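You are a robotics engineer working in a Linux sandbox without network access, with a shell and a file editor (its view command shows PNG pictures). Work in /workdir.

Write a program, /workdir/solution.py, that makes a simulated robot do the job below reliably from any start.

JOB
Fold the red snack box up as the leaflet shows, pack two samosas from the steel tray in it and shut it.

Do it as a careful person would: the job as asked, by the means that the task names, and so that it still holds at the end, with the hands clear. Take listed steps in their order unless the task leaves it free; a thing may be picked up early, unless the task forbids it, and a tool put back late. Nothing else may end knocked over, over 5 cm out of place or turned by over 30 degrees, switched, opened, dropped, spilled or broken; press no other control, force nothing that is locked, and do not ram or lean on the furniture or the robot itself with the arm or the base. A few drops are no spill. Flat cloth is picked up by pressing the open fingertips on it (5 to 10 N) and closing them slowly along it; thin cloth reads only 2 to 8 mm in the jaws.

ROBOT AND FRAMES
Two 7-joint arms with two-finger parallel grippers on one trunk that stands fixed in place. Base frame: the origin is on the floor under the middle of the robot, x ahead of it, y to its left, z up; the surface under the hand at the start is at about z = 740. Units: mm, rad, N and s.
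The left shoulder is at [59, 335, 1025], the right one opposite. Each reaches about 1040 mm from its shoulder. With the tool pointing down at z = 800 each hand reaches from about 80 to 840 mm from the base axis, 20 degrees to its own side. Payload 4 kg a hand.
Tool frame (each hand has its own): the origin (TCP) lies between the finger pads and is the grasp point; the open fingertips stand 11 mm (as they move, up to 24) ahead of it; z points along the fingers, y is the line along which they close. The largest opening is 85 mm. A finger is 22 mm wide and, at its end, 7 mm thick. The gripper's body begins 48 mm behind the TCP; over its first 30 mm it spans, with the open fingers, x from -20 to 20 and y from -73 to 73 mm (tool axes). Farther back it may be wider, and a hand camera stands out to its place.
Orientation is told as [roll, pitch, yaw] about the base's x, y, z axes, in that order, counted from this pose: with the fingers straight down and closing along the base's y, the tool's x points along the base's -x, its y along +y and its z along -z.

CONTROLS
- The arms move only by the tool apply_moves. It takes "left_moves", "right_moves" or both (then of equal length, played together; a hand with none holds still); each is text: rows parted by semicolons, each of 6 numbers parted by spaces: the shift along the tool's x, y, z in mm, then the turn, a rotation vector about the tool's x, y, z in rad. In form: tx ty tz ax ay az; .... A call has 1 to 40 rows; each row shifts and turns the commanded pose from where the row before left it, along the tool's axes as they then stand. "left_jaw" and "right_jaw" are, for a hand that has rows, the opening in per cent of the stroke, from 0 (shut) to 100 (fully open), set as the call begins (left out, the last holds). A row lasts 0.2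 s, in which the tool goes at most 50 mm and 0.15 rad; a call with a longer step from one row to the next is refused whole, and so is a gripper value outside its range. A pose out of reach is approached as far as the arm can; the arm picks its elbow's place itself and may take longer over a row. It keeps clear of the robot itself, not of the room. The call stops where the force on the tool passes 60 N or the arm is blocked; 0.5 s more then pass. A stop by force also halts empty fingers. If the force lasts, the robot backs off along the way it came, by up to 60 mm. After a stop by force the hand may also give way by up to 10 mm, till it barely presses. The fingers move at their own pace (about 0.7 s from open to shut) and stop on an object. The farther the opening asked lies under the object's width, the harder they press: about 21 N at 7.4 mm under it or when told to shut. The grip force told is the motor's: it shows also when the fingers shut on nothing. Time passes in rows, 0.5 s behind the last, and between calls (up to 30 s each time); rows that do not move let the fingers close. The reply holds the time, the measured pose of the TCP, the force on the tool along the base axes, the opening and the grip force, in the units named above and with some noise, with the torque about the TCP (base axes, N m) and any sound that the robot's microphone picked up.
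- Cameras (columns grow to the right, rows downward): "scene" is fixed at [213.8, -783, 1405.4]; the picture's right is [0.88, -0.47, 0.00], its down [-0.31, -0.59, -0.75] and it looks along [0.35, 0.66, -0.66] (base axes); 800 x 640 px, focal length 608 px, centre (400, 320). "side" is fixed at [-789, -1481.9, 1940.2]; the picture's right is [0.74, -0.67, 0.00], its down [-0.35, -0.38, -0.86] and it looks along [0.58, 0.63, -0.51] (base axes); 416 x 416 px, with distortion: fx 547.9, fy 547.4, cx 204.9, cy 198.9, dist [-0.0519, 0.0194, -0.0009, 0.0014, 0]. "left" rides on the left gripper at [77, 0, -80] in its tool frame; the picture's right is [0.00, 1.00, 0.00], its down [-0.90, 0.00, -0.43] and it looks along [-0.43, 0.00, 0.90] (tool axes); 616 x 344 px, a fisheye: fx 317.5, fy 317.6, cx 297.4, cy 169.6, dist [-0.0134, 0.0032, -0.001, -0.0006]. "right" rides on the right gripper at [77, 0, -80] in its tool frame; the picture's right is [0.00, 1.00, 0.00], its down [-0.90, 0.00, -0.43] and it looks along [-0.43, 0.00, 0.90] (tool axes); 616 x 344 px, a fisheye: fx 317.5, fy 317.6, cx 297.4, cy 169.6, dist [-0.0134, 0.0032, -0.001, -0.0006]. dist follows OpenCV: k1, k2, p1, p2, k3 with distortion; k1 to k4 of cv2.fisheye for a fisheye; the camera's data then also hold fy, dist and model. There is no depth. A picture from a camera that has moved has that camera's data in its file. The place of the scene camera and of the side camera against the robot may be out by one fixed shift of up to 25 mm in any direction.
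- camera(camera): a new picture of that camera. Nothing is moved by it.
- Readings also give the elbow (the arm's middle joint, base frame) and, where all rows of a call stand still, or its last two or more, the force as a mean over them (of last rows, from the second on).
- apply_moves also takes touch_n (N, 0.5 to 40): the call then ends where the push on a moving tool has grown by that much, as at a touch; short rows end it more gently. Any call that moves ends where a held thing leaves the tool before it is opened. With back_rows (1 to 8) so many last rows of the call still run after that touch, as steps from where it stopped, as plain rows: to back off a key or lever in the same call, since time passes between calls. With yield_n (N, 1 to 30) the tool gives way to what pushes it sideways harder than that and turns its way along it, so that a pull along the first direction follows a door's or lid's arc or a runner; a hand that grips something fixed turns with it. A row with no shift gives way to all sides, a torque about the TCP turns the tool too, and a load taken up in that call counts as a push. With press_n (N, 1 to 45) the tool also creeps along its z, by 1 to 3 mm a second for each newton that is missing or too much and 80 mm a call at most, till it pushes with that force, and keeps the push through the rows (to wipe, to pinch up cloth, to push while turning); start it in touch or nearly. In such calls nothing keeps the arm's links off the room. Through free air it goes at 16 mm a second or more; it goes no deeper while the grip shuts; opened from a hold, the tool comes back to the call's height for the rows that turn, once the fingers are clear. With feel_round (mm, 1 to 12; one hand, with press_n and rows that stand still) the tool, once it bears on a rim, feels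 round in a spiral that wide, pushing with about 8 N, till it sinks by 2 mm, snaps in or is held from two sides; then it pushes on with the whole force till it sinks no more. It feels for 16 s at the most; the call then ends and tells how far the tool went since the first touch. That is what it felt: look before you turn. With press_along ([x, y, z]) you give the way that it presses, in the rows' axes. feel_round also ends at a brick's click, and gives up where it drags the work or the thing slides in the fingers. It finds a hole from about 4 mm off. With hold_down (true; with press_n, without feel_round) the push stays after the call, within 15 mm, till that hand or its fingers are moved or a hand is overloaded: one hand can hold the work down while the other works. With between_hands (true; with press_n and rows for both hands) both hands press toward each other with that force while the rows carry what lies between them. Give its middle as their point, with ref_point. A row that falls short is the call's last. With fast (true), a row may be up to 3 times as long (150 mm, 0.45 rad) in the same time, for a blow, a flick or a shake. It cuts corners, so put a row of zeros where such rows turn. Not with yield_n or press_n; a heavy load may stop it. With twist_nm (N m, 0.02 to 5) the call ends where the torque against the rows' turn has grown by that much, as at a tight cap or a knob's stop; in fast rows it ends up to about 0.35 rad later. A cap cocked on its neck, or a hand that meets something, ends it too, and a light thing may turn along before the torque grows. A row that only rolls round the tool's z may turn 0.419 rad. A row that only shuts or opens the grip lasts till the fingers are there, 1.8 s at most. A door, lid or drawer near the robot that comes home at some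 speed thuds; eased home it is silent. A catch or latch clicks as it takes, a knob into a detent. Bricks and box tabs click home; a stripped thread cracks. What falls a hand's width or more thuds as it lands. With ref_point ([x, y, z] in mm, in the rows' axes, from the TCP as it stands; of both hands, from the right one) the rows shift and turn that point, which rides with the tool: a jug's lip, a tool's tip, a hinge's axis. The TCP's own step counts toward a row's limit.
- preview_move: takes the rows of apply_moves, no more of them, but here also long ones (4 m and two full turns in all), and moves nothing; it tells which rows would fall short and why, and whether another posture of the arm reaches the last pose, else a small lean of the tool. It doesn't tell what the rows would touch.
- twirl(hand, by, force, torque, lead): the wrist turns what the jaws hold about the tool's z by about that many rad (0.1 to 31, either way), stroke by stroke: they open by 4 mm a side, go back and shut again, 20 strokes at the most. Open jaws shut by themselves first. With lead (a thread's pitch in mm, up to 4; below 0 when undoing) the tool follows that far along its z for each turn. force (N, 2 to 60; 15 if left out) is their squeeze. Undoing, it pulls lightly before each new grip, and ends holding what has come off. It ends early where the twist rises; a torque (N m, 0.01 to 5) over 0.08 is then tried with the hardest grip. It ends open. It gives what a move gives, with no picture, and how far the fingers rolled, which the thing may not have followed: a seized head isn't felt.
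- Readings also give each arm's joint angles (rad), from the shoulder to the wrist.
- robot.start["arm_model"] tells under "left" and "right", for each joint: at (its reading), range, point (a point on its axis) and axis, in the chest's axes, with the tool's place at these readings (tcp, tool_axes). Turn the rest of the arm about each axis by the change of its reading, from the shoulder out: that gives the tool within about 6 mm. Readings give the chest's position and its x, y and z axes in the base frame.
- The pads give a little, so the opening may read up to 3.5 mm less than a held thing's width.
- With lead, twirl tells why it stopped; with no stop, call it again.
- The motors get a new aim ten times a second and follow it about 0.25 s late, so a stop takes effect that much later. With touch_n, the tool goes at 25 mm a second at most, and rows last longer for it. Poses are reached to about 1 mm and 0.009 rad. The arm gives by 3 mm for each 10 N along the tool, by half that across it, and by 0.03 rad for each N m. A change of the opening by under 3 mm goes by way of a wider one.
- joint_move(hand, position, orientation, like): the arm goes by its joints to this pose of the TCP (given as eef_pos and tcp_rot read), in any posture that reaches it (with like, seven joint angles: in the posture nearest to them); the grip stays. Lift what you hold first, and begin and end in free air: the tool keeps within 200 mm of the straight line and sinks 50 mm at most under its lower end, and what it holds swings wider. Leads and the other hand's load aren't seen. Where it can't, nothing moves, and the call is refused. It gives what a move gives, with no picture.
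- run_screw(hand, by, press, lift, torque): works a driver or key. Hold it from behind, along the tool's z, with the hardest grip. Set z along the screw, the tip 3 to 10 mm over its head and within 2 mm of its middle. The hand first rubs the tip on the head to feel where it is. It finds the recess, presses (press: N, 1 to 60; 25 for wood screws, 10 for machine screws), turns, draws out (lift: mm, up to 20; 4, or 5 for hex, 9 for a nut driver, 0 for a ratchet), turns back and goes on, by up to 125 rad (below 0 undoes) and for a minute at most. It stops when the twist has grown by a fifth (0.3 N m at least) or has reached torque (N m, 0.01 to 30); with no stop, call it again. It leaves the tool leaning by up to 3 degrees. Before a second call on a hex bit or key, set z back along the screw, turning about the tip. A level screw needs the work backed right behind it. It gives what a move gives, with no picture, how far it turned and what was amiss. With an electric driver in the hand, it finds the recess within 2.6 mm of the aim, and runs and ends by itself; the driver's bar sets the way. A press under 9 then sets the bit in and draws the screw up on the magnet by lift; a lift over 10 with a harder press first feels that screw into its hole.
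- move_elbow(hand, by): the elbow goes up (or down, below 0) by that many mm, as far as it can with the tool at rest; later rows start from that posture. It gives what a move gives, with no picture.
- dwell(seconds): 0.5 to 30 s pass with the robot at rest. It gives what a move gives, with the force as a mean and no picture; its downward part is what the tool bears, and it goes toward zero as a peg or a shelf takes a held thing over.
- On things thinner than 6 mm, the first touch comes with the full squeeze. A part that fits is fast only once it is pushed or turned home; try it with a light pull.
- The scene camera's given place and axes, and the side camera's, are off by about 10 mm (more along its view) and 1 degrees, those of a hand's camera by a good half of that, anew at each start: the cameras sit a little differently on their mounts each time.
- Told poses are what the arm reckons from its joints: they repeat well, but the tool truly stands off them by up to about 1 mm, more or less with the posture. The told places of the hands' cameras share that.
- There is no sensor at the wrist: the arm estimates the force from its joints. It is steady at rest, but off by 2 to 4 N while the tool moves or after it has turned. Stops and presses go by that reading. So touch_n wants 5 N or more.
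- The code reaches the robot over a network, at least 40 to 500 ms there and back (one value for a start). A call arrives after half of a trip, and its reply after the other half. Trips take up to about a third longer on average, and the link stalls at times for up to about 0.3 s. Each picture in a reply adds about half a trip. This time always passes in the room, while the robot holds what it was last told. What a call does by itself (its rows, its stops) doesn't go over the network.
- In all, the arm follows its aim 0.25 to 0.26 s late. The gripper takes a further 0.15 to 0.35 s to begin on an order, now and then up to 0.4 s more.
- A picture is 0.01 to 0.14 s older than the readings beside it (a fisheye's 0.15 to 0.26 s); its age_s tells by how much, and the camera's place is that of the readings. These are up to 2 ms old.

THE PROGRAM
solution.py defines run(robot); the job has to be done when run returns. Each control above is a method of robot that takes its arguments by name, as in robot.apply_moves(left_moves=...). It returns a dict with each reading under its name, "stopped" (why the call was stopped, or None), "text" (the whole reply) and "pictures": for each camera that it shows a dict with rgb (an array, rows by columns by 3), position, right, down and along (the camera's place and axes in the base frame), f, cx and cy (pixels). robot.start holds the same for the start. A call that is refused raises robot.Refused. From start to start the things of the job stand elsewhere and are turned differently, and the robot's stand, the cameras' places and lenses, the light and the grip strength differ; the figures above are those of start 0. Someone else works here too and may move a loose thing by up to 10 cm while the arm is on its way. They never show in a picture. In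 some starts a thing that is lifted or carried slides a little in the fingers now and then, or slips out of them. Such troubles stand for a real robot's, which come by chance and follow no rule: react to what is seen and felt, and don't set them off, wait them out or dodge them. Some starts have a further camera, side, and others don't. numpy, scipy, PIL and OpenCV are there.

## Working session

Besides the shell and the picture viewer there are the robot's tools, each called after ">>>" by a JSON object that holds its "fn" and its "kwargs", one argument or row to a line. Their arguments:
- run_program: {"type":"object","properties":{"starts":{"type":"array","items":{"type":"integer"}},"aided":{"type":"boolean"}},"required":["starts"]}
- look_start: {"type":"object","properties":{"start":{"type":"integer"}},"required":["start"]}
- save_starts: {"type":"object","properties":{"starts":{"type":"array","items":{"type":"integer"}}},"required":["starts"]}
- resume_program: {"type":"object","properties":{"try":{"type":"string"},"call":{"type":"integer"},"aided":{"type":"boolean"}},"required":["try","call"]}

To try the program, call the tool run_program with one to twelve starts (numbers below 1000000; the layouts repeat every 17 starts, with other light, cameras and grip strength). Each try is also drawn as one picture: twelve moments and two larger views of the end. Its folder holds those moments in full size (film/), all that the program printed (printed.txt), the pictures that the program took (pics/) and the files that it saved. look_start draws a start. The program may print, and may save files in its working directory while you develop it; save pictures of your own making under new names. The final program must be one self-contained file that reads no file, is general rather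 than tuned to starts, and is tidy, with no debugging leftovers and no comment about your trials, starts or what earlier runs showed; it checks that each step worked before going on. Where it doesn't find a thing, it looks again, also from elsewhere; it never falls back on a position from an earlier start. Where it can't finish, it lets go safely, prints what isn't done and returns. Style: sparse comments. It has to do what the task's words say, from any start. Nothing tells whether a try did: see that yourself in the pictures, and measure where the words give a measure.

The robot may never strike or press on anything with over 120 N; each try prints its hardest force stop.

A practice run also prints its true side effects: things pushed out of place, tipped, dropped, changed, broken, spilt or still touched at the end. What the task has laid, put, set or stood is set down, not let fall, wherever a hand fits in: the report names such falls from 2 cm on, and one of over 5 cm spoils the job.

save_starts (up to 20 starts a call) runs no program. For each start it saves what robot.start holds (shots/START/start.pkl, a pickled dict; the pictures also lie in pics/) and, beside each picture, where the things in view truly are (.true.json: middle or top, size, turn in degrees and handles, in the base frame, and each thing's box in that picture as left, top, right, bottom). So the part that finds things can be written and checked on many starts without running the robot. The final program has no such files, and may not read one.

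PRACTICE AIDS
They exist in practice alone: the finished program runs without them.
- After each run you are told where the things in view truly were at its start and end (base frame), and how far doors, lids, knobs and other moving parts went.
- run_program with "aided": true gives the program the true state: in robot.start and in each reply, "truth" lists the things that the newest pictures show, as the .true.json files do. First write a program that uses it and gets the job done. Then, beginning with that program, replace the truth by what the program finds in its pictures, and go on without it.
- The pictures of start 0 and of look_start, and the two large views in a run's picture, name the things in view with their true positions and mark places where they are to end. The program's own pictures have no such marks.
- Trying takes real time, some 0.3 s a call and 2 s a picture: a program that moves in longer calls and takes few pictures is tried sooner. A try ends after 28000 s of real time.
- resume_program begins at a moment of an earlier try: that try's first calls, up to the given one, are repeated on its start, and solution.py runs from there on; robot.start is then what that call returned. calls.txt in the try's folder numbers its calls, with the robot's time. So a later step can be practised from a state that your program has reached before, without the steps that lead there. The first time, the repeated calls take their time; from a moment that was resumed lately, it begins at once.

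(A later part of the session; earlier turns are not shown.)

```bash
cd /workdir; for s in 0 3 12; do echo == $s; awk '/STEP 7/,/STEP 8/' runs/060_start$s/log.txt | cut -c1-150 | sed 's/lock_front/lf/; s/box\[.*//' | head -23; done; for s in 0 2 3 4 6 7 8 9 11 12 15 16; do echo -n "$s: "; grep -B1 'STEP 7' runs/060_start$s/log.txt | head -1 | cut -c1-200; done
```

```text
== 0
STEP 7 call 181 lock the front wall t=430
  #182 lf:826 l[  0. 150. 120.] F[ 0.  2. -1.] o85  
  #183 lf:827 l[  0. 120.  58.] F[ 1.  1. -1.] o85  
  #184 lf:828 l[-0. 66. 61.] F[1. 5. 0.] o85 Sf=79 Sn=81 F=82 Eff=88 Efn=88 
  #185 lf:834 l[ 0. 76. 51.] F[ 2.  2. -1.] o55 I=49 T=23 F=86 Eff=89 Efn=89 
  #186 lf:834 l[-1. 75. 46.] F[-1.  2.  1.] o51 I=58 T=27 F=87 
  #187 lf:834 l[-0. 75. 42.] F[2. 1. 1.] o47 I=69 Sf=80 T=29 
  #188 lf:834 l[ 0. 74. 40.] F[-0.  6. -1.] o46 I=70 T=30 
  #189 lf:834 l[ 0. 74. 39.] F[1. 3. 3.] o44 I=76 T=30 F=88 Eff=90 Efn=90 
  #190 lf:834 l[ 0. 75. 36.] F[-1.  3.  6.] o40 I=88 Sf=82 T=27 Sn=82 Eff=89 Efn=89 
  #191 lf:834 l[ 0. 77. 34.] F[-2.  2.  8.] o36 I=96 Sf=83 Sn=83 
  #192 lf:834 l[ 1. 79. 31.] F[-1.  0.  8.] o32 I=103 Sf=84 T=29 Sn=84 
  #193 lf:834 l[ 1. 80. 29.] F[-2. -0. 11.] o27 I=108 Sf=84 T=32 Sn=84 
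  #194 lf:834 l[ 1. 83. 26.] F[ 0. -1. 10.] o22 I=113 Sf=86 T=37 Sn=86 
  #195 lf:835 l[ 1. 88. 21.] F[-1.  4.  6.] o11 I=122 Sf=87 T=54 Sn=87 F=91 
  #196 let_go:664 r[  1. -51.  77.] F[ 1.  0. -1.] o0 I=120 T=59 
  #197 lf:839 r[-75.  84.  70.] F[-0. -0.  2.] o0 I=120 T=60 
  #198 lf:840 r[-74.  84.  53.] F[-5. -2. 35.] o0 I=104 Sf=89 T=76 Sn=89 
  #199 lf:842 l[ 0. 88. 17.] F[ 1.  1. -3.] o13 I=93 T=86 
  #200 lf:845 r[-85.  61. 108.] F[ 1.  1. -1.] o0 I=92 T=88 F=89 
  #201 home:636 r[  50. -170.  195.] F[ 1.  2. -2.] o0  
  #202 lf:847 l[ 1. 88. 18.] F[ 0.  0. -2.] o40  
  #203 home:636 l[ 51. 159. 197.] F[ 1.  1. -1.] o40  
== 3
STEP 7 call 181 lock the front wall t=398
  #182 lf:826 l[ -0. 149. 119.] F[ 0. -0. -0.] o85  
  #183 lf:827 l[ -0. 119.  58.] F[ 0.  0. -0.] o85  
  #184 lf:828 l[ 0. 66. 62.] F[1. 3. 2.] o85 Sf=78 Sn=81 Efn=88 F=84 Eff=88 
  #185 lf:834 l[ 0. 76. 52.] F[1. 1. 2.] o55 Efn=89 I=44 F=88 Eff=90 
  #186 lf:834 l[-0. 74. 47.] F[0. 1. 2.] o50 Efn=91 I=55 F=89 Eff=92 T=26 
  #187 lf:834 l[ 0. 74. 42.] F[-0.  1.  3.] o47 Sf=80 I=65 T=30 
  #188 lf:834 l[-0. 74. 39.] F[-2.  3.  6.] o44 Sf=81 Efn=91 I=74 F=88 Eff=91 T=31 
  #189 lf:834 l[-0. 76. 36.] F[-3.  4.  7.] o40 Sf=82 Sn=82 Efn=89 I=85 Eff=89 T=29 
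  #190 lf:834 l[ 0. 78. 34.] F[-4.  5.  8.] o35 Sf=83 Sn=83 I=94 
  #191 lf:834 l[ 0. 79. 32.] F[-3.  2. 10.] o32 Sf=84 Sn=84 I=100 T=30 
  #192 lf:834 l[ 0. 80. 30.] F[-4.  1. 12.] o28 Sf=84 Sn=84 I=106 T=32 
  #193 lf:834 l[ 0. 82. 27.] F[-1. -1.  9.] o24 Sf=85 Sn=85 I=111 T=37 
  #194 lf:835 l[ 0. 86. 23.] F[-2.  1.  8.] o16 Sf=87 Sn=87 I=116 T=48 
  #195 let_go:664 r[  1. -49.  76.] F[-0. -1.  0.] o0 Sf=88 Sn=88 I=121 F=91 T=58 
  #196 lf:839 r[-75.  85.  69.] F[-1.  2.  1.] o0 I=120 T=60 
  #197 lf:840 r[-75.  84.  53.] F[-8. -2. 31.] o0 B=-1 I=119 T=61 
  #198 lf:842 l[ 0. 89. 21.] F[-3.  2. -3.] o14 I=104 F=90 T=70 
  #199 lf:842 l[ 1. 89. 20.] F[-0.  4. -1.] o9 I=109 T=71 
  #200 lf:842 l[ 1. 89. 20.] F[-1.  3. -1.] o14 I=96 T=83 
  #201 lf:845 r[-85.  61. 108.] F[ 0. -0.  1.] o0  
  #202 home:636 r[  50. -171.  196.] F[-1.  0. -1.] o0  
  #203 lf:847 l[ 0. 88. 22.] F[-2.  4. -2.] o40  
== 12
STEP 7 call 181 lock the front wall t=420
  #182 lf:826 l[ -1. 149. 120.] F[ 0. -1.  1.] o85  
  #183 lf:827 l[  1. 120.  57.] F[-1. -0.  0.] o85  
  #184 lf:828 l[ 1. 65. 61.] F[-2.  2.  1.] o85 Sf=79 Eff=88 Sn=80 F=84 Efn=88 
  #185 lf:834 l[ 1. 76. 51.] F[-1.  1.  2.] o54 I=49 Eff=89 T=22 F=87 Efn=89 
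  #186 lf:834 l[ 0. 75. 46.] F[-1.  2.  1.] o51 I=60 T=27 F=86 
  #187 lf:834 l[ 1. 74. 42.] F[1. 1. 2.] o45 I=70 Eff=91 T=26 F=89 Efn=91 
  #188 lf:834 l[ 1. 74. 40.] F[0. 1. 1.] o43 Sf=81 I=77 T=27 
  #189 lf:834 l[ 1. 74. 38.] F[2. 1. 4.] o43 T=28 
  #190 lf:834 l[ 1. 76. 36.] F[1. 2. 8.] o39 Sf=82 I=88 Eff=90 T=27 Sn=82 F=88 Efn=90 
  #191 lf:834 l[ 1. 78. 34.] F[1. 3. 9.] o33 Sf=83 I=98 Sn=83 F=89 
  #192 lf:834 l[ 1. 80. 31.] F[-1.  3. 13.] o29 Sf=84 I=105 T=30 Sn=84 
  #193 lf:834 l[ 1. 81. 29.] F[ 0.  1. 11.] o24 Sf=85 I=110 T=33 Sn=85 
  #194 lf:834 l[ 1. 85. 27.] F[ 1.  1. 12.] o18 Sf=86 I=116 T=41 Sn=86 
  #195 lf:835 l[ 1. 89. 24.] F[ 1.  4. 12.] o9 Sf=88 I=122 T=57 Sn=88 F=91 
  #196 let_go:664 r[  3. -49.  78.] F[ 2.  0. -0.] o0 I=121 T=59 
  #197 lf:839 r[-76.  84.  72.] F[-3.  0.  2.] o0  
  #198 lf:840 r[-76.  85.  54.] F[-10.  -1.  41.] o0 I=118 T=62 
  #199 lf:842 l[ 2. 89. 23.] F[ 4.  1. -2.] o13 Sf=89 I=90 T=90 Sn=89 F=90 
  #200 lf:845 r[-83.  62. 108.] F[ 2.  1. -3.] o0 B=-0 
  #201 home:636 r[  51. -172.  195.] F[ 1. -1. -2.] o0  
  #202 straighten:616 r[  51. -172.  196.] F[ 1.  1. -1.] o0  
  #203 lf:847 l[ 3. 88. 26.] F[-0.  1.  0.] o40  
0: LOOK #181 * err[ 0.9 -0.4  0.4] Sf=82 Sn=83 Eff=82 Efn=77(82) Ebf=92 Ebn=97(94) F=50 T=33(22) I=34(47) sup 0.84/317
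2: LOOK #181 * err[-0.5 -0.4 -0.7] Sf=82 Sn=84 Eff=78 Efn=77(81) Ebf=90 Ebn=95(92) F=50 T=28(20) I=41(49) sup 0.81/322
3: LOOK #181 * err[-0.8 -1.3  0.3] Sf=81 Sn=83 Eff=80 Efn=77(82) Ebf=90 Ebn=93(90) F=51 T=30(24) I=34(42) sup 0.81/292
4: LOOK #181 * err[-0.8  0.9 -0.1] Sf=82 Sn=83 Eff=78 Efn=77(82) Ebf=90 Ebn=93(90) F=52 T=32(24) I=23(34) sup 0.81/296
6: LOOK #181 * err[-1.6  0.  -0. ] Sf=81 Sn=84 Eff=78 Efn=78(82) Ebf=90 Ebn=96 F=52 T=28(24) I=25(31) sup 0.83/330
7: LOOK #181 * err[-0.8 -0.4 -0.3] Sf=83 Sn=83 Eff=79 Efn=78(81) Ebf=91 Ebn=97(93) F=50 T=27(21) I=40(47) sup 0.83/295
8: LOOK #182 * err[-0.4  0.7 -0.1] Sf=82 Sn=83 Eff=78(81) Efn=78(82) Ebf=90 Ebn=93 F=51 T=40(22) I=24(47) sup 0.80/261
9: LOOK #181 * err[-1.  -1.  -0.1] Sf=81 Sn=82 Eff=78(80) Efn=77(81) Ebf=89 Ebn=93(90) F=51 T=25 I=27 sup 0.83/304
11: LOOK #201 * err[-0.7 -1.  -0. ] Sf=82 Sn=82 Eff=78 Efn=76 Ebf=91(88) Ebn=96(92) F=44 T=26(50) I=30(8) sup 0.85/330
12: LOOK #181 * err[ 0.  -0.4  0.2] Sf=82 Sn=84 Eff=78 Efn=77(82) Ebf=92 Ebn=97(94) F=50 T=31(21) I=35(46) sup 0.81/290
15: LOOK #168 * err[-0.3 -0.2 -0.2] Sf=82 Sn=83 Eff=79 Efn=78(82) Ebf=91 Ebn=97(94) F=51 T=25(20) I=38(45) sup 0.83/298
16: LOOK #181 * err[-0.1 -1.1 -0. ] Sf=81 Sn=82 Eff=79 Efn=77(80) Ebf=92(90) Ebn=97(94) F=49 T=33(55) I=26(1) sup 0.84/317
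```

```bash
cd /workdir; grep -v '^  #' runs/060_start8/log.txt | head -12 | cut -c1-220; awk '/STEP 7/,/STEP 8/' runs/060_start8/log.txt | tail -n +14 | cut -c1-330; cat runs/060_start8/printed.txt
```

```text
LOOK #30 survey [ 479.9 -325.3  -12.4] err[-0.5 -0.1  0. ] 
{'left': array([-0.6,  6.2,  4.3, -0.2,  0.7,  0.3]), 'right': array([-0.3,  0.2,  3.9,  0.1, -0.1, -0.1]), 'scene': array([0., 0., 0., 0., 0., 0.])}
PLACE [ 479.9 -325.3  -12.4] [-24   6] [ 447.9 -320.    -6.4] [16.  57.6]
LOOK #35  err[-0.1  0.1 -0.1]  sup 0.97/155
LOOK #43  err[-0.8  0.  -0.2]  sup 0.97/422
PLACE [ 450.2 -319.6   -7.1] [0 0] [ 450.2 -319.6   -7.1] [56. 56.]
STEP 0 call 45 raise the near side t=118
LOOK #54  err[-0.2  0.   0. ]  sup 0.99/208
LOOK #70 * err[-0.4  0.  -0.1] Sn=82 sup 0.97/454
STEP 1 call 70 raise the far side t=177
LOOK #79  err[ 0.   1.6 -0.1] Sn=82 sup 0.89/157
LOOK #95 * err[-0.4 -0.3 -0.2] Sf=82 Sn=82 sup 0.94/394
  #195 lock_front:835 l[-0. 88. 23.] F[-3.  1. 11.] o9 Sn=88 Sf=88 F=91 T=57 I=122 box[ 0.4 -0.7  0.1] 
  #196 let_go:664 r[  1. -50.  78.] F[ 1. -0. -2.] o0 T=59 I=120 box[ 0.4 -0.7  0.1] 
  #197 lock_front:839 r[-50.  14.  90.] F[ 2. -6. -2.] o0 B=-1 T=60 I=120 box[ 1.5 -0.8 -0.1] tilt1 right hand out of reach, approached as far as the arm can: row 13 (row 13: the arm would meet the other arm; short by 8.0 mm and 0.087 rad) 
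RETREAT <run_path>.OutOfReach: a place is out of reach
  #198 retreat:1288 l[ 1. 90. 24.] F[-2. -2.  2.] o29 B=-0 F=88 T=47 I=102 box[ 1.5  7.5 -0.5] 
  #199 retreat:1289 l[-7. 94. 61.] F[ 0.  4. -6.] o29 B=2 F=87 Lid=2 T=44 I=99 box[-4.8 17.6  0.5] tilt7 
  #200 home:636 l[-15. 111.  66.] F[-0.  1.  1.] o30 B=3 Lid=3 T=42 I=97 box[-10.1  36.5   2.5] tilt8 stopped in row 5 (left hand): the arm was blocked (hand on the other arm); the commanded pose is now the measured one 
RETREAT <run_path>.Blocked: stopped in row 5 (left hand): the arm was blocked (hand on the other arm); the commanded pose is now the measured one
  #201 retreat:1288 l[-18. 110.  67.] F[-2.  2. -4.] o49 B=0 Sn=83 Sf=82 F=52 Lid=-0 T=33 Efn=82 Eff=81 I=70 box[-13.5  27.4   2.4] 
  #202 retreat:1289 l[-27. 116.  73.] F[-3.  1.  0.] o50  box[-13.5  27.4   2.4] stopped in row 5 (left hand): the arm was blocked (hand on the other arm); the commanded pose is now the measured one 
END 202 {'B': 0.1, 'Sn': 82.9, 'Ebn': 89.9, 'Sf': 81.7, 'Ebf': 88.8, 'F': 51.5, 'Lid': -0.1, 'T': 33.2, 'Efn': 81.7, 'Eff': 80.8, 'Wn': 0.0, 'Wf': 0.0, 'Tk': 0.0, 'I': 70.2}
retreat at 197
retreat at 200
Stopped: stopped in row 5 (left hand): the arm was blocked (hand on the other arm); the commanded pose is now the measured one. Not done: lock the front wall, raise the back wall, bend the far wing, bend the near wing, crease the near wing, crease the far wing, bend the flap, pack two samosas, shut the lid.
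```

```bash
cd /workdir; cat dev/dry.py dev/t8.py; for s in 0 2 3 4 6 7 8 9 11 12 15 16; do echo -n "$s: "; grep 'PLACE' runs/060_start$s/log.txt | tail -1 | cut -c1-200; done
```

```text
exec(open('/workdir/dev/vt.py').read())
exec(open('/workdir/src/d_rig.py').read()); exec(open('/workdir/src/e_steps.py').read())
def gap(a, b):
    return (np.linalg.norm(a[:, None, :3] - b[:, :3], axis=-1) - a[:, 3:] - b[:, 3]).min()
exec(open('/workdir/src/f_job.py').read())
class Dry(Rig):
    def __init__(s,x,y,t):
        s.box=flat(x,y,t); s.holder=s.held=None; s.locked={}; s.clicks=0; s.log=[]; s.tag='home'; s.o={LEFT:85,RIGHT:85}
        s.aim={h:s.lookout(h) for h in HANDS}
    def measured(s,h): return s.aim[h]
    def wait(s,t): pass
    def straighten(s,*a): pass
    def view(s,c): pass
    def look(s,e=None,o=(),v=()): s.box=s.box.changed(e or {}); return 0
    def play(s,paths,**o):
        s.clicks=2
        for h,path in paths.items():
            if h+'_jaw' in o: s.o[h]=o[h+'_jaw']*.85
            if 'touch_n' in o: path=[p for p in path if s.box.local(p[0]+24.2*p[1][:,2])[2]>4]
            oth=LEFT if h==RIGHT else RIGHT
            B=hand_spheres(s.aim[oth],s.o[oth]) if s.full else None
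            for p in path:
                s.log.append((s.tag,h,room(h,p),gap(hand_spheres(p,s.o[h]),B) if s.full else 0,posture(h,p) if s.full else None,s.box.local(p[0]+24.2*p[1][:,2])))
            s.aim[h]=path[-1]
        return o.get('touch_n')==5
STEPS=[(fold_side,-1),(fold_side,1),(fold_ear,1,-1),(fold_ear,-1,-1),(fold_ear,1,1),(fold_ear,-1,1),(fold_front,),(lock_front,),(fold_back,),(roll_wing,1),(roll_wing,-1),(pinch_wing,-1),(pinch_wing,1),(roll_flap,),(shut_lid,)]
def dry(x,y,t,full=True):
    r=Dry(x,y,t); r.full=full
    for st in plan():
        if 'samosas' in st.name: continue
        r.tag=st.name.replace('the ','').replace(' ','_')+'.'; st.act(r,0); r.inspect(st.expected,())
    return r
def worst(r,n=3):
    W={}
    for tag,h,rm,*_ in r.log: W[tag+h[0].upper()]=min(W.get(tag+h[0].upper(),999),rm)
    return ' '.join('%s %d'%(k,v) for k,v in sorted(W.items(),key=lambda k:k[1])[:n] if v<0)
exec(open('/workdir/dev/dry.py').read())
for p in ((442,-46,-4),(410,-50,-5),(446,-165,-8),(448,-266,-8),(453,-320,-8),(501,-176,-4),(515,-150,-10),(480,-100,-10),(400,-100,2),(455,-140,3)):
    r=dry(*p,True); G={}
    for l in r.log: G[l[0]]=min(G.get(l[0],999),l[3])
    print(p,worst(r,6),'| gaps',' '.join('%s %d'%kv for kv in G.items() if kv[1]<5))
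0: PLACE [ 459.3 -166.2   -3.6] [0 0] [ 459.3 -166.2   -3.6] [36. 36.]
2: PLACE [428.2 -68.5  -0.3] [0 0] [428.2 -68.5  -0.3] [37.6 37.6]
3: PLACE [ 494.7 -106.1   -1.3] [0 0] [ 494.7 -106.1   -1.3] [28. 28.]
4: PLACE [453.4 -38.9  -2.5] [0 0] [453.4 -38.9  -2.5] [36. 36.]
6: PLACE [ 460.2 -146.   -11. ] [0 0] [ 460.2 -146.   -11. ] [36.8 36.8]
7: PLACE [431.3 -71.6  -1.8] [0 0] [431.3 -71.6  -1.8] [40. 40.]
8: PLACE [ 450.2 -319.6   -7.1] [0 0] [ 450.2 -319.6   -7.1] [56. 56.]
9: PLACE [ 500.3 -173.    -2.6] [0 0] [ 500.3 -173.    -2.6] [28. 28.]
11: PLACE [ 442.6 -151.7   -4.4] [0 0] [ 442.6 -151.7   -4.4] [46.4 46.4]
12: PLACE [ 419.3 -208.7    0.2] [0 0] [ 419.3 -208.7    0.2] [40. 40.]
15: PLACE [ 435.9 -216.5  -10.9] [0 0] [ 435.9 -216.5  -10.9] [64.7 64.7]
16: PLACE [ 426.4 -113.1   -0.2] [0 0] [ 426.4 -113.1   -0.2] [29.6 29.6]
```

```bash
cd /workdir; for s in 0 16; do echo == $s; awk '/STEP 8/,/STEP 9/' runs/060_start$s/log.txt | cut -c1-200 | sed 's/fold_back/fb/; s/box\[[^]]*\]//' | tail -n 19; done; echo; awk '/STEP 9/,/RETRY/' runs/060_start0/log.txt | cut -c1-260 | sed 's/box\[[^]]*\]//' | head -20
```

```text
== 0
  #223 fb:878 l[-1. 89. 94.] F[ 0.  2. -2.] o34   tilt1 
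  #224 hold:649 l[ -1. -12.  66.] F[ 1.  1. -2.] o0 B=4  tilt1 
  #225 hold:650 l[ -0. -12.  16.] F[2. 1. 0.] o0   tilt1 
  #226 hold:651 l[  0. -12.   4.] F[-2.  0.  2.] o0 B=5 Lid=5  
  #227 hold:658 l[  1. -13.   3.] F[-5.  5. 35.] o0   
  #228 fb:884 r[   0. -104.  186.] F[ 1. -1.  0.] o0 B=31 Lid=72 Tk=1  
  #229 fb:885 r[   1. -101.   54.] F[-2. -8.  3.] o0 B=28 Lid=112  
  #230 fb:886 r[   2. -100.   55.] F[-1. -7.  3.] o0   
  #231 fb:887 r[   0. -194.    8.] F[2. 1. 1.] o0 B=13 Lid=59  
  #232 fb:888 r[   0. -100.   34.] F[ 1. -6. -2.] o0 B=90 Lid=40  
  #233 fb:890 r[  1. -99.  34.] F[ 0. -5. -1.] o0   
  #234 fb:891 r[   0. -268.   43.] F[ 1.  1. -1.] o0 B=50 Lid=59  
  #235 fb:892 r[  20. -276.  300.] F[ 2.  1. -2.] o0   
  #236 home:636 r[  50. -168.  314.] F[ 1. -1. -2.] o0 Tk=-1  
  #237 inspect:709 r[  50. -168.  314.] F[ 2. -1. -1.] o0   
  #239 inspect:713 r[ -39. -190.  316.] F[ 2.  2. -0.] o0   
  #240 look:676 r[ -39. -190.  316.] F[ 2.  1. -2.] o0   
LOOK #242 * err[-1.5  0.5  0.6] Sf=89 Sn=90 Eff=90 Efn=90 Ebf=91 Ebn=97(94) F=90 T=85 I=95 B=50 Lid=59 sup 0.87/182
STEP 9 call 242 bend the far wing t=569
== 16
  #261 fb:878 l[ 0. 89. 94.] F[-0.  0. -0.] o34   tilt1 
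  #262 hold:649 l[  0. -12.  66.] F[0. 1. 0.] o0 B=4  tilt1 
  #263 hold:650 l[  0. -12.  16.] F[-1.  0. -1.] o0   tilt1 
  #264 hold:651 l[ -0. -12.   4.] F[1. 1. 2.] o0 B=5 Lid=4  
  #265 hold:658 l[  0. -12.   3.] F[-2.  4. 35.] o0   
  #266 fb:884 r[  -1. -106.  189.] F[ 1. -0.  1.] o0 B=72 Lid=21 Tk=1  
  #267 fb:885 r[ -1. -96.  56.] F[ 4. -3. -0.] o0 B=90 Ebf=90 Lid=11  
  #268 fb:886 r[ -1. -96.  57.] F[ 3. -3. -0.] o0   
  #269 fb:887 r[  -1. -193.   10.] F[ 2.  0. -1.] o0 B=42 Lid=8  
  #270 fb:888 r[ -1. -98.  38.] F[ 1. -6. -2.] o0 B=90 Ebf=90  
  #271 fb:890 r[ -0. -98.  38.] F[ 1. -6. -2.] o0   
  #272 fb:891 r[  -1. -269.   45.] F[ 1. -0. -2.] o0 B=40 Ebf=90  
  #273 fb:892 r[  19. -281.  300.] F[ 1. -0. -2.] o0   
  #274 home:636 r[  49. -171.  316.] F[ 2. -0. -1.] o0   
  #275 inspect:709 r[  49. -171.  317.] F[ 2. -0. -1.] o0   
  #277 inspect:713 r[ -40. -190.  317.] F[ 2. -0. -2.] o0   
  #278 look:676 r[ -40. -190.  316.] F[ 2. -0. -3.] o0   
LOOK #280 * err[-0.5  0.2 -0.1] Sf=90 Sn=90 Eff=90 Efn=90 Ebf=92 Ebn=97(94) F=89 T=85 I=95(92) B=39 Lid=8 sup 0.86/372
STEP 9 call 280 bend the far wing t=586

STEP 9 call 242 bend the far wing t=569
  #243 let_go:664 l[  2. -17.  67.] F[-2.  0.  0.] o0   
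  #244 hold:649 l[  0. -55.  65.] F[-2.  0.  0.] o0 B=46  
  #245 hold:650 l[ -0. -55.  16.] F[-1. -0.  1.] o0   
  #246 hold:651 l[  1. -55.   4.] F[-0.  1.  1.] o0   
  #247 hold:658 l[  2. -57.   2.] F[-4.  6. 42.] o0   
  #248 look:676 l[  2. -57.   2.] F[-3.  6. 43.] o0   
LOOK #250  err[-0.3  1.3  0.2] Sf=90 Sn=90 Eff=90 Efn=90 Ebf=91 Ebn=97(94) F=90 T=85 I=95 B=44 Lid=60 sup 1.00/113
  #251 roll_wing:918 r[124. -78. 222.] F[ 1.  1. -2.] o51   
  #252 roll_wing:919 r[124. -93. 169.] F[ 2.  0. -2.] o51   
  #253 roll_wing:920 r[123. -94. 166.] F[ 0.  2. -1.] o3 Wf=1  
  #254 roll_wing:921 r[ 93. -64. 158.] F[ 5.  2. -0.] o3 Wf=88  right hand out of reach, approached as far as the arm can: row 26 (row 26: the arm would meet the other arm; short by 2.0 mm and 0.07 rad) 
RETREAT <run_path>.OutOfReach: a place is out of reach
  #255 retreat:1288 r[ 93. -64. 158.] F[ 4.  2. -2.] o24 B=47 Wf=74  
  #256 retreat:1289 r[ 93. -39. 203.] F[ 0.  2. -2.] o23 B=50 Lid=54 Wf=44  
  #257 home:636 r[  49. -170.  316.] F[ 2. -0. -1.] o23   
  #258 let_go:664 l[ -2. -57.  58.] F[1. 2. 0.] o0   
  #259 home:636 l[ 50. 160. 196.] F[ 0. -0. -1.] o0   
  #260 inspect:709 l[ 50. 159. 196.] F[ 1. -0. -0.] o0   
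  #263 inspect:713 l[-40. 129. 195.] F[ 0.  0. -1.] o0   
```

```bash
cd /workdir; for s in 0 2 3 4 7 11 12 16; do echo == $s; awk '/STEP 8/,/END/' runs/060_start$s/log.txt | grep -E 'stopped in|out of reach' | sed 's/box\[[^]]*\]//; s/the commanded pose.*//; s/approached as far as the arm can//' | cut -c1-230 | head -4; done
```

```text
== 0
  #254 roll_wing:921 r[ 93. -64. 158.] F[ 5.  2. -0.] o3 Wf=88  right hand out of reach, : row 26 (row 26: the arm would meet the other arm; short by 2.0 mm and 0.07 rad) 
RETREAT <run_path>.OutOfReach: a place is out of reach
  #278 roll_wing:921 r[ 93. -68. 162.] F[ 4.  1. -1.] o3 Wf=88  right hand out of reach, : row 14 (row 14: the arm would meet the other arm; short by 2.0 mm and 0.052 rad) 
RETREAT <run_path>.OutOfReach: a place is out of reach
== 2
  #259 roll_wing:921 r[ 93. -62. 158.] F[ 5. -0. -2.] o3 Wf=88  right hand out of reach, : row 26 (row 26: the arm would meet the other arm; short by 2.0 mm and 0.07 rad) 
RETREAT <run_path>.OutOfReach: a place is out of reach
  #352 roll_flap:958 r[  21. -182.  199.] F[-2. -0. -2.] o3 Lid=30 Tk=78  right hand out of reach, : row 16 (row 16: the arm would meet the other arm; short by 6.0 mm and 0.052 rad) the left wrist leant on something, up to 36 N ha
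RETREAT <run_path>.OutOfReach: a place is out of reach
== 3
  #255 roll_wing:921 r[ 94. -68. 160.] F[ 2. -1. -0.] o3 B=48 Lid=56 Wf=89  right hand out of reach, : row 26 (row 26: the arm would meet the other arm; short by 2.0 mm and 0.07 rad) 
RETREAT <run_path>.OutOfReach: a place is out of reach
  #312 pinch_wing:939 r[ -83. -116.  173.] F[-4. -2. -2.] o20 B=40 Wn=134 Tk=0  stopped in row 4 (right hand): the held thing left the tool; 
  #349 roll_flap:958 r[  21. -192.  189.] F[-1. -2. -1.] o3 Lid=40 Tk=79  right hand out of reach, : row 17 (row 17: the arm would meet the other arm; short by 7.0 mm and 0.052 rad) the right wrist leant on something, up to 20 N s
== 4
  #256 roll_wing:921 r[ 94. -62. 159.] F[ 1. -1.  5.] o3 Wf=88  right hand out of reach, : row 26 (row 26: the arm would meet the other arm; short by 2.0 mm and 0.07 rad) 
RETREAT <run_path>.OutOfReach: a place is out of reach
  #350 roll_flap:958 r[  21. -175.  202.] F[-5.  2.  6.] o3 T=82 I=98 Lid=35 Tk=74  right hand out of reach, : row 15 (row 15: the arm would meet the other arm; short by 4.0 mm and 0.035 rad) the left wrist leant on something, up 
RETREAT <run_path>.OutOfReach: a place is out of reach
== 7
  #257 roll_wing:921 r[ 94. -63. 157.] F[ 7.  6. -2.] o3 Wf=89  right hand out of reach, : row 26 (row 26: the arm would meet the other arm; short by 2.0 mm and 0.07 rad) 
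RETREAT <run_path>.OutOfReach: a place is out of reach
  #282 roll_wing:921 r[ 95. -69. 162.] F[ 3.  3. -0.] o3 Wf=88  right hand out of reach, : row 14 (row 14: the arm would meet the other arm; short by 2.0 mm and 0.052 rad) 
RETREAT <run_path>.OutOfReach: a place is out of reach
== 11
  #276 roll_wing:921 r[ 95. -66. 159.] F[5. 1. 6.] o3 B=50 Wf=88  right hand out of reach, : row 26 (row 26: the arm would meet the other arm; short by 2.0 mm and 0.07 rad) 
RETREAT <run_path>.OutOfReach: a place is out of reach
  #300 roll_wing:921 r[ 90. -77. 166.] F[3. 2. 5.] o3 Wf=97  right hand out of reach, : row 18 (row 18: the arm would meet the other arm; short by 2.0 mm and 0.052 rad) 
RETREAT <run_path>.OutOfReach: a place is out of reach
== 12
  #255 roll_wing:921 r[ 95. -64. 159.] F[ 8. -1. -1.] o3 B=49 Lid=56 Wf=87  right hand out of reach, : row 26 (row 26: the arm would meet the other arm; short by 2.0 mm and 0.07 rad) 
RETREAT <run_path>.OutOfReach: a place is out of reach
  #279 roll_wing:921 r[ 93. -70. 165.] F[ 3.  3. -1.] o3 B=49 Lid=52 Wf=89  right hand out of reach, : row 14 (row 14: the arm would meet the other arm; short by 2.0 mm and 0.052 rad) 
RETREAT <run_path>.OutOfReach: a place is out of reach
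== 16
  #389 roll_flap:960 r[  21. -316.    3.] F[-2. -0.  1.] o0 B=20 Lid=6  stopped in row 5 (right hand): the force on the tool passed its limit at 62 N (the readings are from after the stop); 
RETREAT <run_path>.Blocked: stopped in row 5 (right hand): the force on the tool passed its limit at 62 N (the readings are from after the stop); 
  #415 roll_flap:960 r[  23. -325.    4.] F[-0.  3.  1.] o0 B=7 Lid=5 Tk=65  stopped in row 6 (right hand): the force on the tool passed its limit at 61 N (the readings are from after the stop); 
RETREAT <run_path>.Blocked: stopped in row 6 (right hand): the force on the tool passed its limit at 61 N (the readings are from after the stop); 
```

```bash
cd /workdir; cat dev/sub.py; awk '/STEP 15/,/END/' runs/060_start3/log.txt | sed 's/shut_lid/sl/; s/the commanded pose.*//' | cut -c1-210 | head -24
```

```text
def sub(f,a,b,n=1):
    f='/workdir/'+f; s=open(f).read(); assert s.count(a)==n,(f,a,s.count(a)); open(f,'w').write(s.replace(a,b))
def cut(f,a,b,new):
    f='/workdir/'+f; s=open(f).read(); i=s.index(a); j=s.index(b,i) if b else len(s); open(f,'w').write(s[:i]+new+s[j:])
STEP 15 call 436 shut the lid t=911
  #437 sl:989 l[-1. 99. 24.] F[ 1. -2.  3.] o0  box[ 1.3  1.5 -0.3] 
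  #438 sl:991 r[   1. -197.  114.] F[-0.  0.  1.] o0  box[ 1.3  1.5 -0.3] 
  #439 sl:992 r[ 13. -55. 135.] F[-2. -2.  4.] o0 B=52 Ebf=102 Lid=67 Ebn=106 I=98 T=81 box[10.  19.8  2.3] stopped in row 27 (right hand): the force on the tool passed its limit at 67 N (the readings are from 
RETREAT <run_path>.Blocked: stopped in row 27 (right hand): the force on the tool passed its limit at 67 N (the readings are from after the stop); 
  #440 retreat:1288 l[  5. 116.  25.] F[1. 1. 1.] o21 B=53 Ebf=106 Ebn=111 box[10.4 17.8  2.6] 
  #441 retreat:1289 l[  4. 150.  61.] F[ 1. -3.  2.] o20 Ebf=105 Efn=90 F=90 Eff=90 box[ 9.9 21.5  2.3] 
  #442 home:636 l[ 50. 159. 195.] F[-1.  1.  1.] o20 Ebf=101 Ebn=103 box[ 9.3 22.3  2.1] 
  #443 retreat:1288 r[ 13. -54. 134.] F[-0. -1.  1.] o20 Ebf=99 Ebn=100 box[ 8.3 23.7  1.9] 
  #444 retreat:1289 r[ 10. -82. 175.] F[ 0.  2. -1.] o20 B=42 Ebf=88 Lid=64 Ebn=90 box[ 8.2 23.9  1.8] 
  #445 home:636 r[  50. -169.  316.] F[-2. -1. -2.] o20  box[ 8.1 24.   1.7] 
  #446 inspect:709 r[  50. -169.  316.] F[-2. -1. -1.] o20  box[ 8.1 24.   1.7] 
  #449 inspect:713 l[-40. 130. 196.] F[-1. -0.  1.] o20  box[ 8.1 24.   1.7] 
  #450 inspect:713 r[ -39. -190.  316.] F[-0. -0.  0.] o20  box[ 8.1 24.   1.7] 
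  #451 look:676 r[ -40. -190.  316.] F[ 0. -0.  0.] o20  box[ 8.1 24.   1.7] 
LOOK #453 * err[-1.2 -1.6  0.2] Sf=89 Sn=90 Eff=90 Efn=90 Ebf=92(88) Ebn=91 F=89 T=85(81) I=95(98) B=45 Lid=62 Wf=94 Wn=94(87) Tk=54 sup 0.82/521
RETRY 15
  #454 sl:989 l[-1. 98. 25.] F[ 1. -3.  1.] o0  box[ 1.3  1.5 -0.1] 
  #455 sl:991 r[  -1. -142.  135.] F[-0.  2. -0.] o0  box[ 1.3  1.5 -0.1] 
  #456 sl:992 r[ 12. -56. 135.] F[-2. -1.  2.] o0 B=51 Ebf=101 Lid=68 Ebn=105 box[ 9.  19.7  2.3] stopped in row 27 (right hand): the force on the tool passed its limit at 63 N (the readings are from after the 
RETREAT <run_path>.Blocked: stopped in row 27 (right hand): the force on the tool passed its limit at 63 N (the readings are from after the stop); 
  #457 retreat:1288 l[  4. 116.  24.] F[1. 0. 1.] o21 B=52 Ebf=105 Ebn=109 box[ 9.6 17.3  2.6] 
  #458 retreat:1289 l[  4. 150.  61.] F[ 1. -3.  1.] o20 Ebf=104 Ebn=110 F=90 box[ 9.3 21.   2.6] 
  #459 home:636 l[ 50. 159. 196.] F[-2.  2.  0.] o20 Ebf=100 Ebn=104 box[ 9.  22.3  2.4] 
```

```bash
cd /workdir; for r in 056_start14 058_start1; do echo == $r; grep -B1 'STEP 15' runs/$r/log.txt | head -1 | cut -c1-200;  grep 'LOOK.*Tk=' runs/$r/log.txt | head -1 | cut -c1-200; awk '/STEP 15/,/END/' runs/$r/log.txt | sed 's/shut_lid/sl/; s/the commanded pose.*//' | cut -c1-170 | head -20; done
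```

```text
== 056_start14
LOOK #426  err[ 0.1 -0.2  0. ] Sf=89 Sn=90 Eff=90 Efn=90 Ebf=93(90) Ebn=88 F=120(89) T=89 I=98(89) B=36 Lid=42 Wf=96 Wn=93 Tk=51 sup 0.72/491
LOOK #382 * err[ 0.1 -0.3  0. ] Sf=88 Sn=90 Eff=90 Efn=90 Ebf=93(90) Ebn=88 F=120(89) T=89 I=97(89) B=36 Lid=42 Wf=96 Wn=93 Tk=51 sup 0.73/489
STEP 15 call 426 sl () t=779 J [ 42.  29.  17.  89. -10.  63. -24.] [-10.  21. -37.  79.  13.  84. -25.]
  #427 sl:934 l[ 0. 99. 25.] F[ 1. -2. -1.] o0  box[-0.   0.2  0. ] 
  #428 sl:935 r[  -0. -197.  114.] F[-0.  2. -3.] o0  box[-0.   0.2  0. ] 
  #429 sl:936 r[ -0. -15.  99.] F[-0. -2.  3.] o0 B=84 Wf=95 Lid=66 Ebn=89 box[0.3 2.5 0.1] 
  #430 sl:938 l[  0. 140.  36.] F[ 1. -2. -1.] o0 Ebf=89 box[0.3 2.5 0.1] 
  #431 sl:939 l[  1. 147. 179.] F[-1. -2. -2.] o33 Sf=90 Sn=90 box[0.2 2.8 0.2] 
  #432 look:631 l[  1. 146. 179.] F[-0. -2. -2.] o33  box[0.2 2.8 0.2] 
LOOK #435 * err[ 0.3 -0.5 -0.1] Sf=87(90) Sn=92 Eff=90 Efn=90 Ebf=93(89) Ebn=88 F=120(89) T=89 I=98(89) B=86(84) Lid=63(66) Wf=96 Wn=93 Tk=54 sup 0.81/276
  #436 sl:941 l[ -0.  66. 128.] F[ 1.  0. -0.] o33 Lid=68 Tk=56 box[-0.3 -0.1 -0.1] 
  #437 sl:942 r[  -0. -104.   34.] F[-1. -0. -0.] o0 Tk=59 box[0.3 2.2 0.2] 
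  #438 sl:943 l[ 1. 62. 69.] F[2. 3. 0.] o34 B=86 Lid=83 Tk=97 box[ 0.5 -0.9 -0. ] 
  #439 sl:946 l[-0. 78. 73.] F[ 1.  0. -2.] o62 Lid=84 Tk=91 box[0.  1.2 0.3] 
  #440 sl:947 l[ 0. 78. 47.] F[-0.  1.  1.] o62 B=87 Lid=93 I=90 T=89 Tk=87 box[0.  1.2 0.3] 
  #441 sl:948 l[ 0. 78. 46.] F[-0.  0.  1.] o62  box[0.  1.2 0.3] 
  #442 sl:949 l[-0. 78. 61.] F[ 1.  1. -1.] o62  box[0.  1.2 0.3] 
  #443 sl:950 r[  -0. -163.   94.] F[ 2.  2. -0.] o0  box[-0.   1.1  0.4] 
  #444 home:598 l[ 49. 129. 183.] F[ 0. -1. -0.] o62  box[0.  1.1 0.3] 
  #445 home:598 r[  50. -170.  176.] F[-0.  0. -0.] o0  box[0.  1.2 0.3] 
  #446 look:631 r[  50. -170.  176.] F[-1. -0. -1.] o0  box[0.  1.2 0.3] 
LOOK #449 * err[-0.4  1.6 -0. ] Sf=89 Sn=92 Eff=90 Efn=90 Ebf=93(90) Ebn=88 F=121(89) T=89 I=97(90) B=87 Lid=91 Wf=95 Wn=93 Tk=88 sup 0.72/320
== 058_start1
LOOK #336  err[-1.   0.1 -0.8] Sf=90 Sn=90 Eff=90 Efn=90 Ebf=91 Ebn=91 F=89 T=85 I=95 B=18(23) Lid=27(23) Wf=90 Wn=89(92) Tk=55 sup 0.89/397
LOOK #293 * err[-0.9  0.  -0.5] Sf=89 Sn=89 Eff=90 Efn=90 Ebf=91 Ebn=91 F=89 T=85 I=95 B=19(23) Lid=27(23) Wf=90 Wn=89(92) Tk=55 sup 0.89/417
STEP 15 call 336 shut the lid t=771
  #337 sl:944 l[-0. 98. 25.] F[-1.  1. -2.] o0  box[ 0.9 -0.1  0.7] 
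  #338 sl:945 r[  -0. -242.   56.] F[-0.  2.  2.] o0 B=14 Lid=27 box[1.2 0.5 0.4] 
  #339 sl:946 r[ -0. -15.  98.] F[-1.  2.  1.] o0 B=86 Ebn=92 Lid=65 Wf=91 box[1.2 0.7 0.3] 
  #340 sl:948 l[ -0. 138.  35.] F[-2.  1. -1.] o0  box[1.2 0.7 0.3] 
  #341 sl:949 l[  1. 145. 180.] F[-0.  1. -1.] o33  box[1.2 0.7 0.2] 
  #342 look:649 l[  1. 145. 179.] F[-0.  1. -1.] o33  box[1.2 0.7 0.2] 
LOOK #344 * err[-1.3 -1.3 -0.6] Sf=90 Sn=90 Eff=90 Efn=90 Ebf=91 Ebn=91 F=89 T=85 I=95 B=90(86) Lid=60(65) Wf=90 Wn=89(92) Tk=55 sup 0.86/223
  #345 sl:951 l[ -1.  68. 127.] F[ 0.  0. -1.] o33 Lid=68 Tk=57 box[1.2 1.4 0.6] 
  #346 sl:952 r[  -0. -103.   32.] F[ 0. -1.  0.] o0  box[1.2 1.3 0.6] 
  #347 sl:953 l[-0. 65. 67.] F[ 1.  4. -1.] o35 B=87 Ebf=89 Ebn=89 Lid=84 Tk=92 box[ 2.  -0.6  0.3] 
  #348 sl:956 l[ 0. 82. 70.] F[-0.  3. -0.] o61 Lid=85 Tk=91 box[1.2 0.7 0.6] 
  #349 sl:957 l[-1. 82. 45.] F[-0.  1.  2.] o61 B=88 Lid=94 Tk=86 box[1.3 0.7 0.6] 
  #350 sl:958 l[-1. 82. 45.] F[-1.  1.  0.] o61  box[1.3 0.7 0.6] 
  #351 sl:959 l[-1. 82. 60.] F[-1. -1. -2.] o61  box[1.3 0.7 0.6] 
  #352 sl:960 r[  -1. -163.   93.] F[-0.  2.  2.] o0  box[1.4 0.6 0.6] 
  #353 home:613 l[ 50. 160. 201.] F[-1. -0.  0.] o61  box[1.3 0.7 0.6] 
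  #354 home:613 r[  50. -169.  196.] F[-0.  1. -0.] o0  box[1.4 0.6 0.6] 
  #355 look:649 r[  50. -169.  195.] F[-1.  2. -1.] o0  box[1.4 0.6 0.6] 
LOOK #357 * err[ 0.4 -0.2 -0.7] Sf=89 Sn=90 Eff=90 Efn=90 Ebf=91 Ebn=91 F=90 T=85 I=95 B=90(88) Lid=91(94) Wf=90 Wn=89 Tk=87 sup 0.74/223
```

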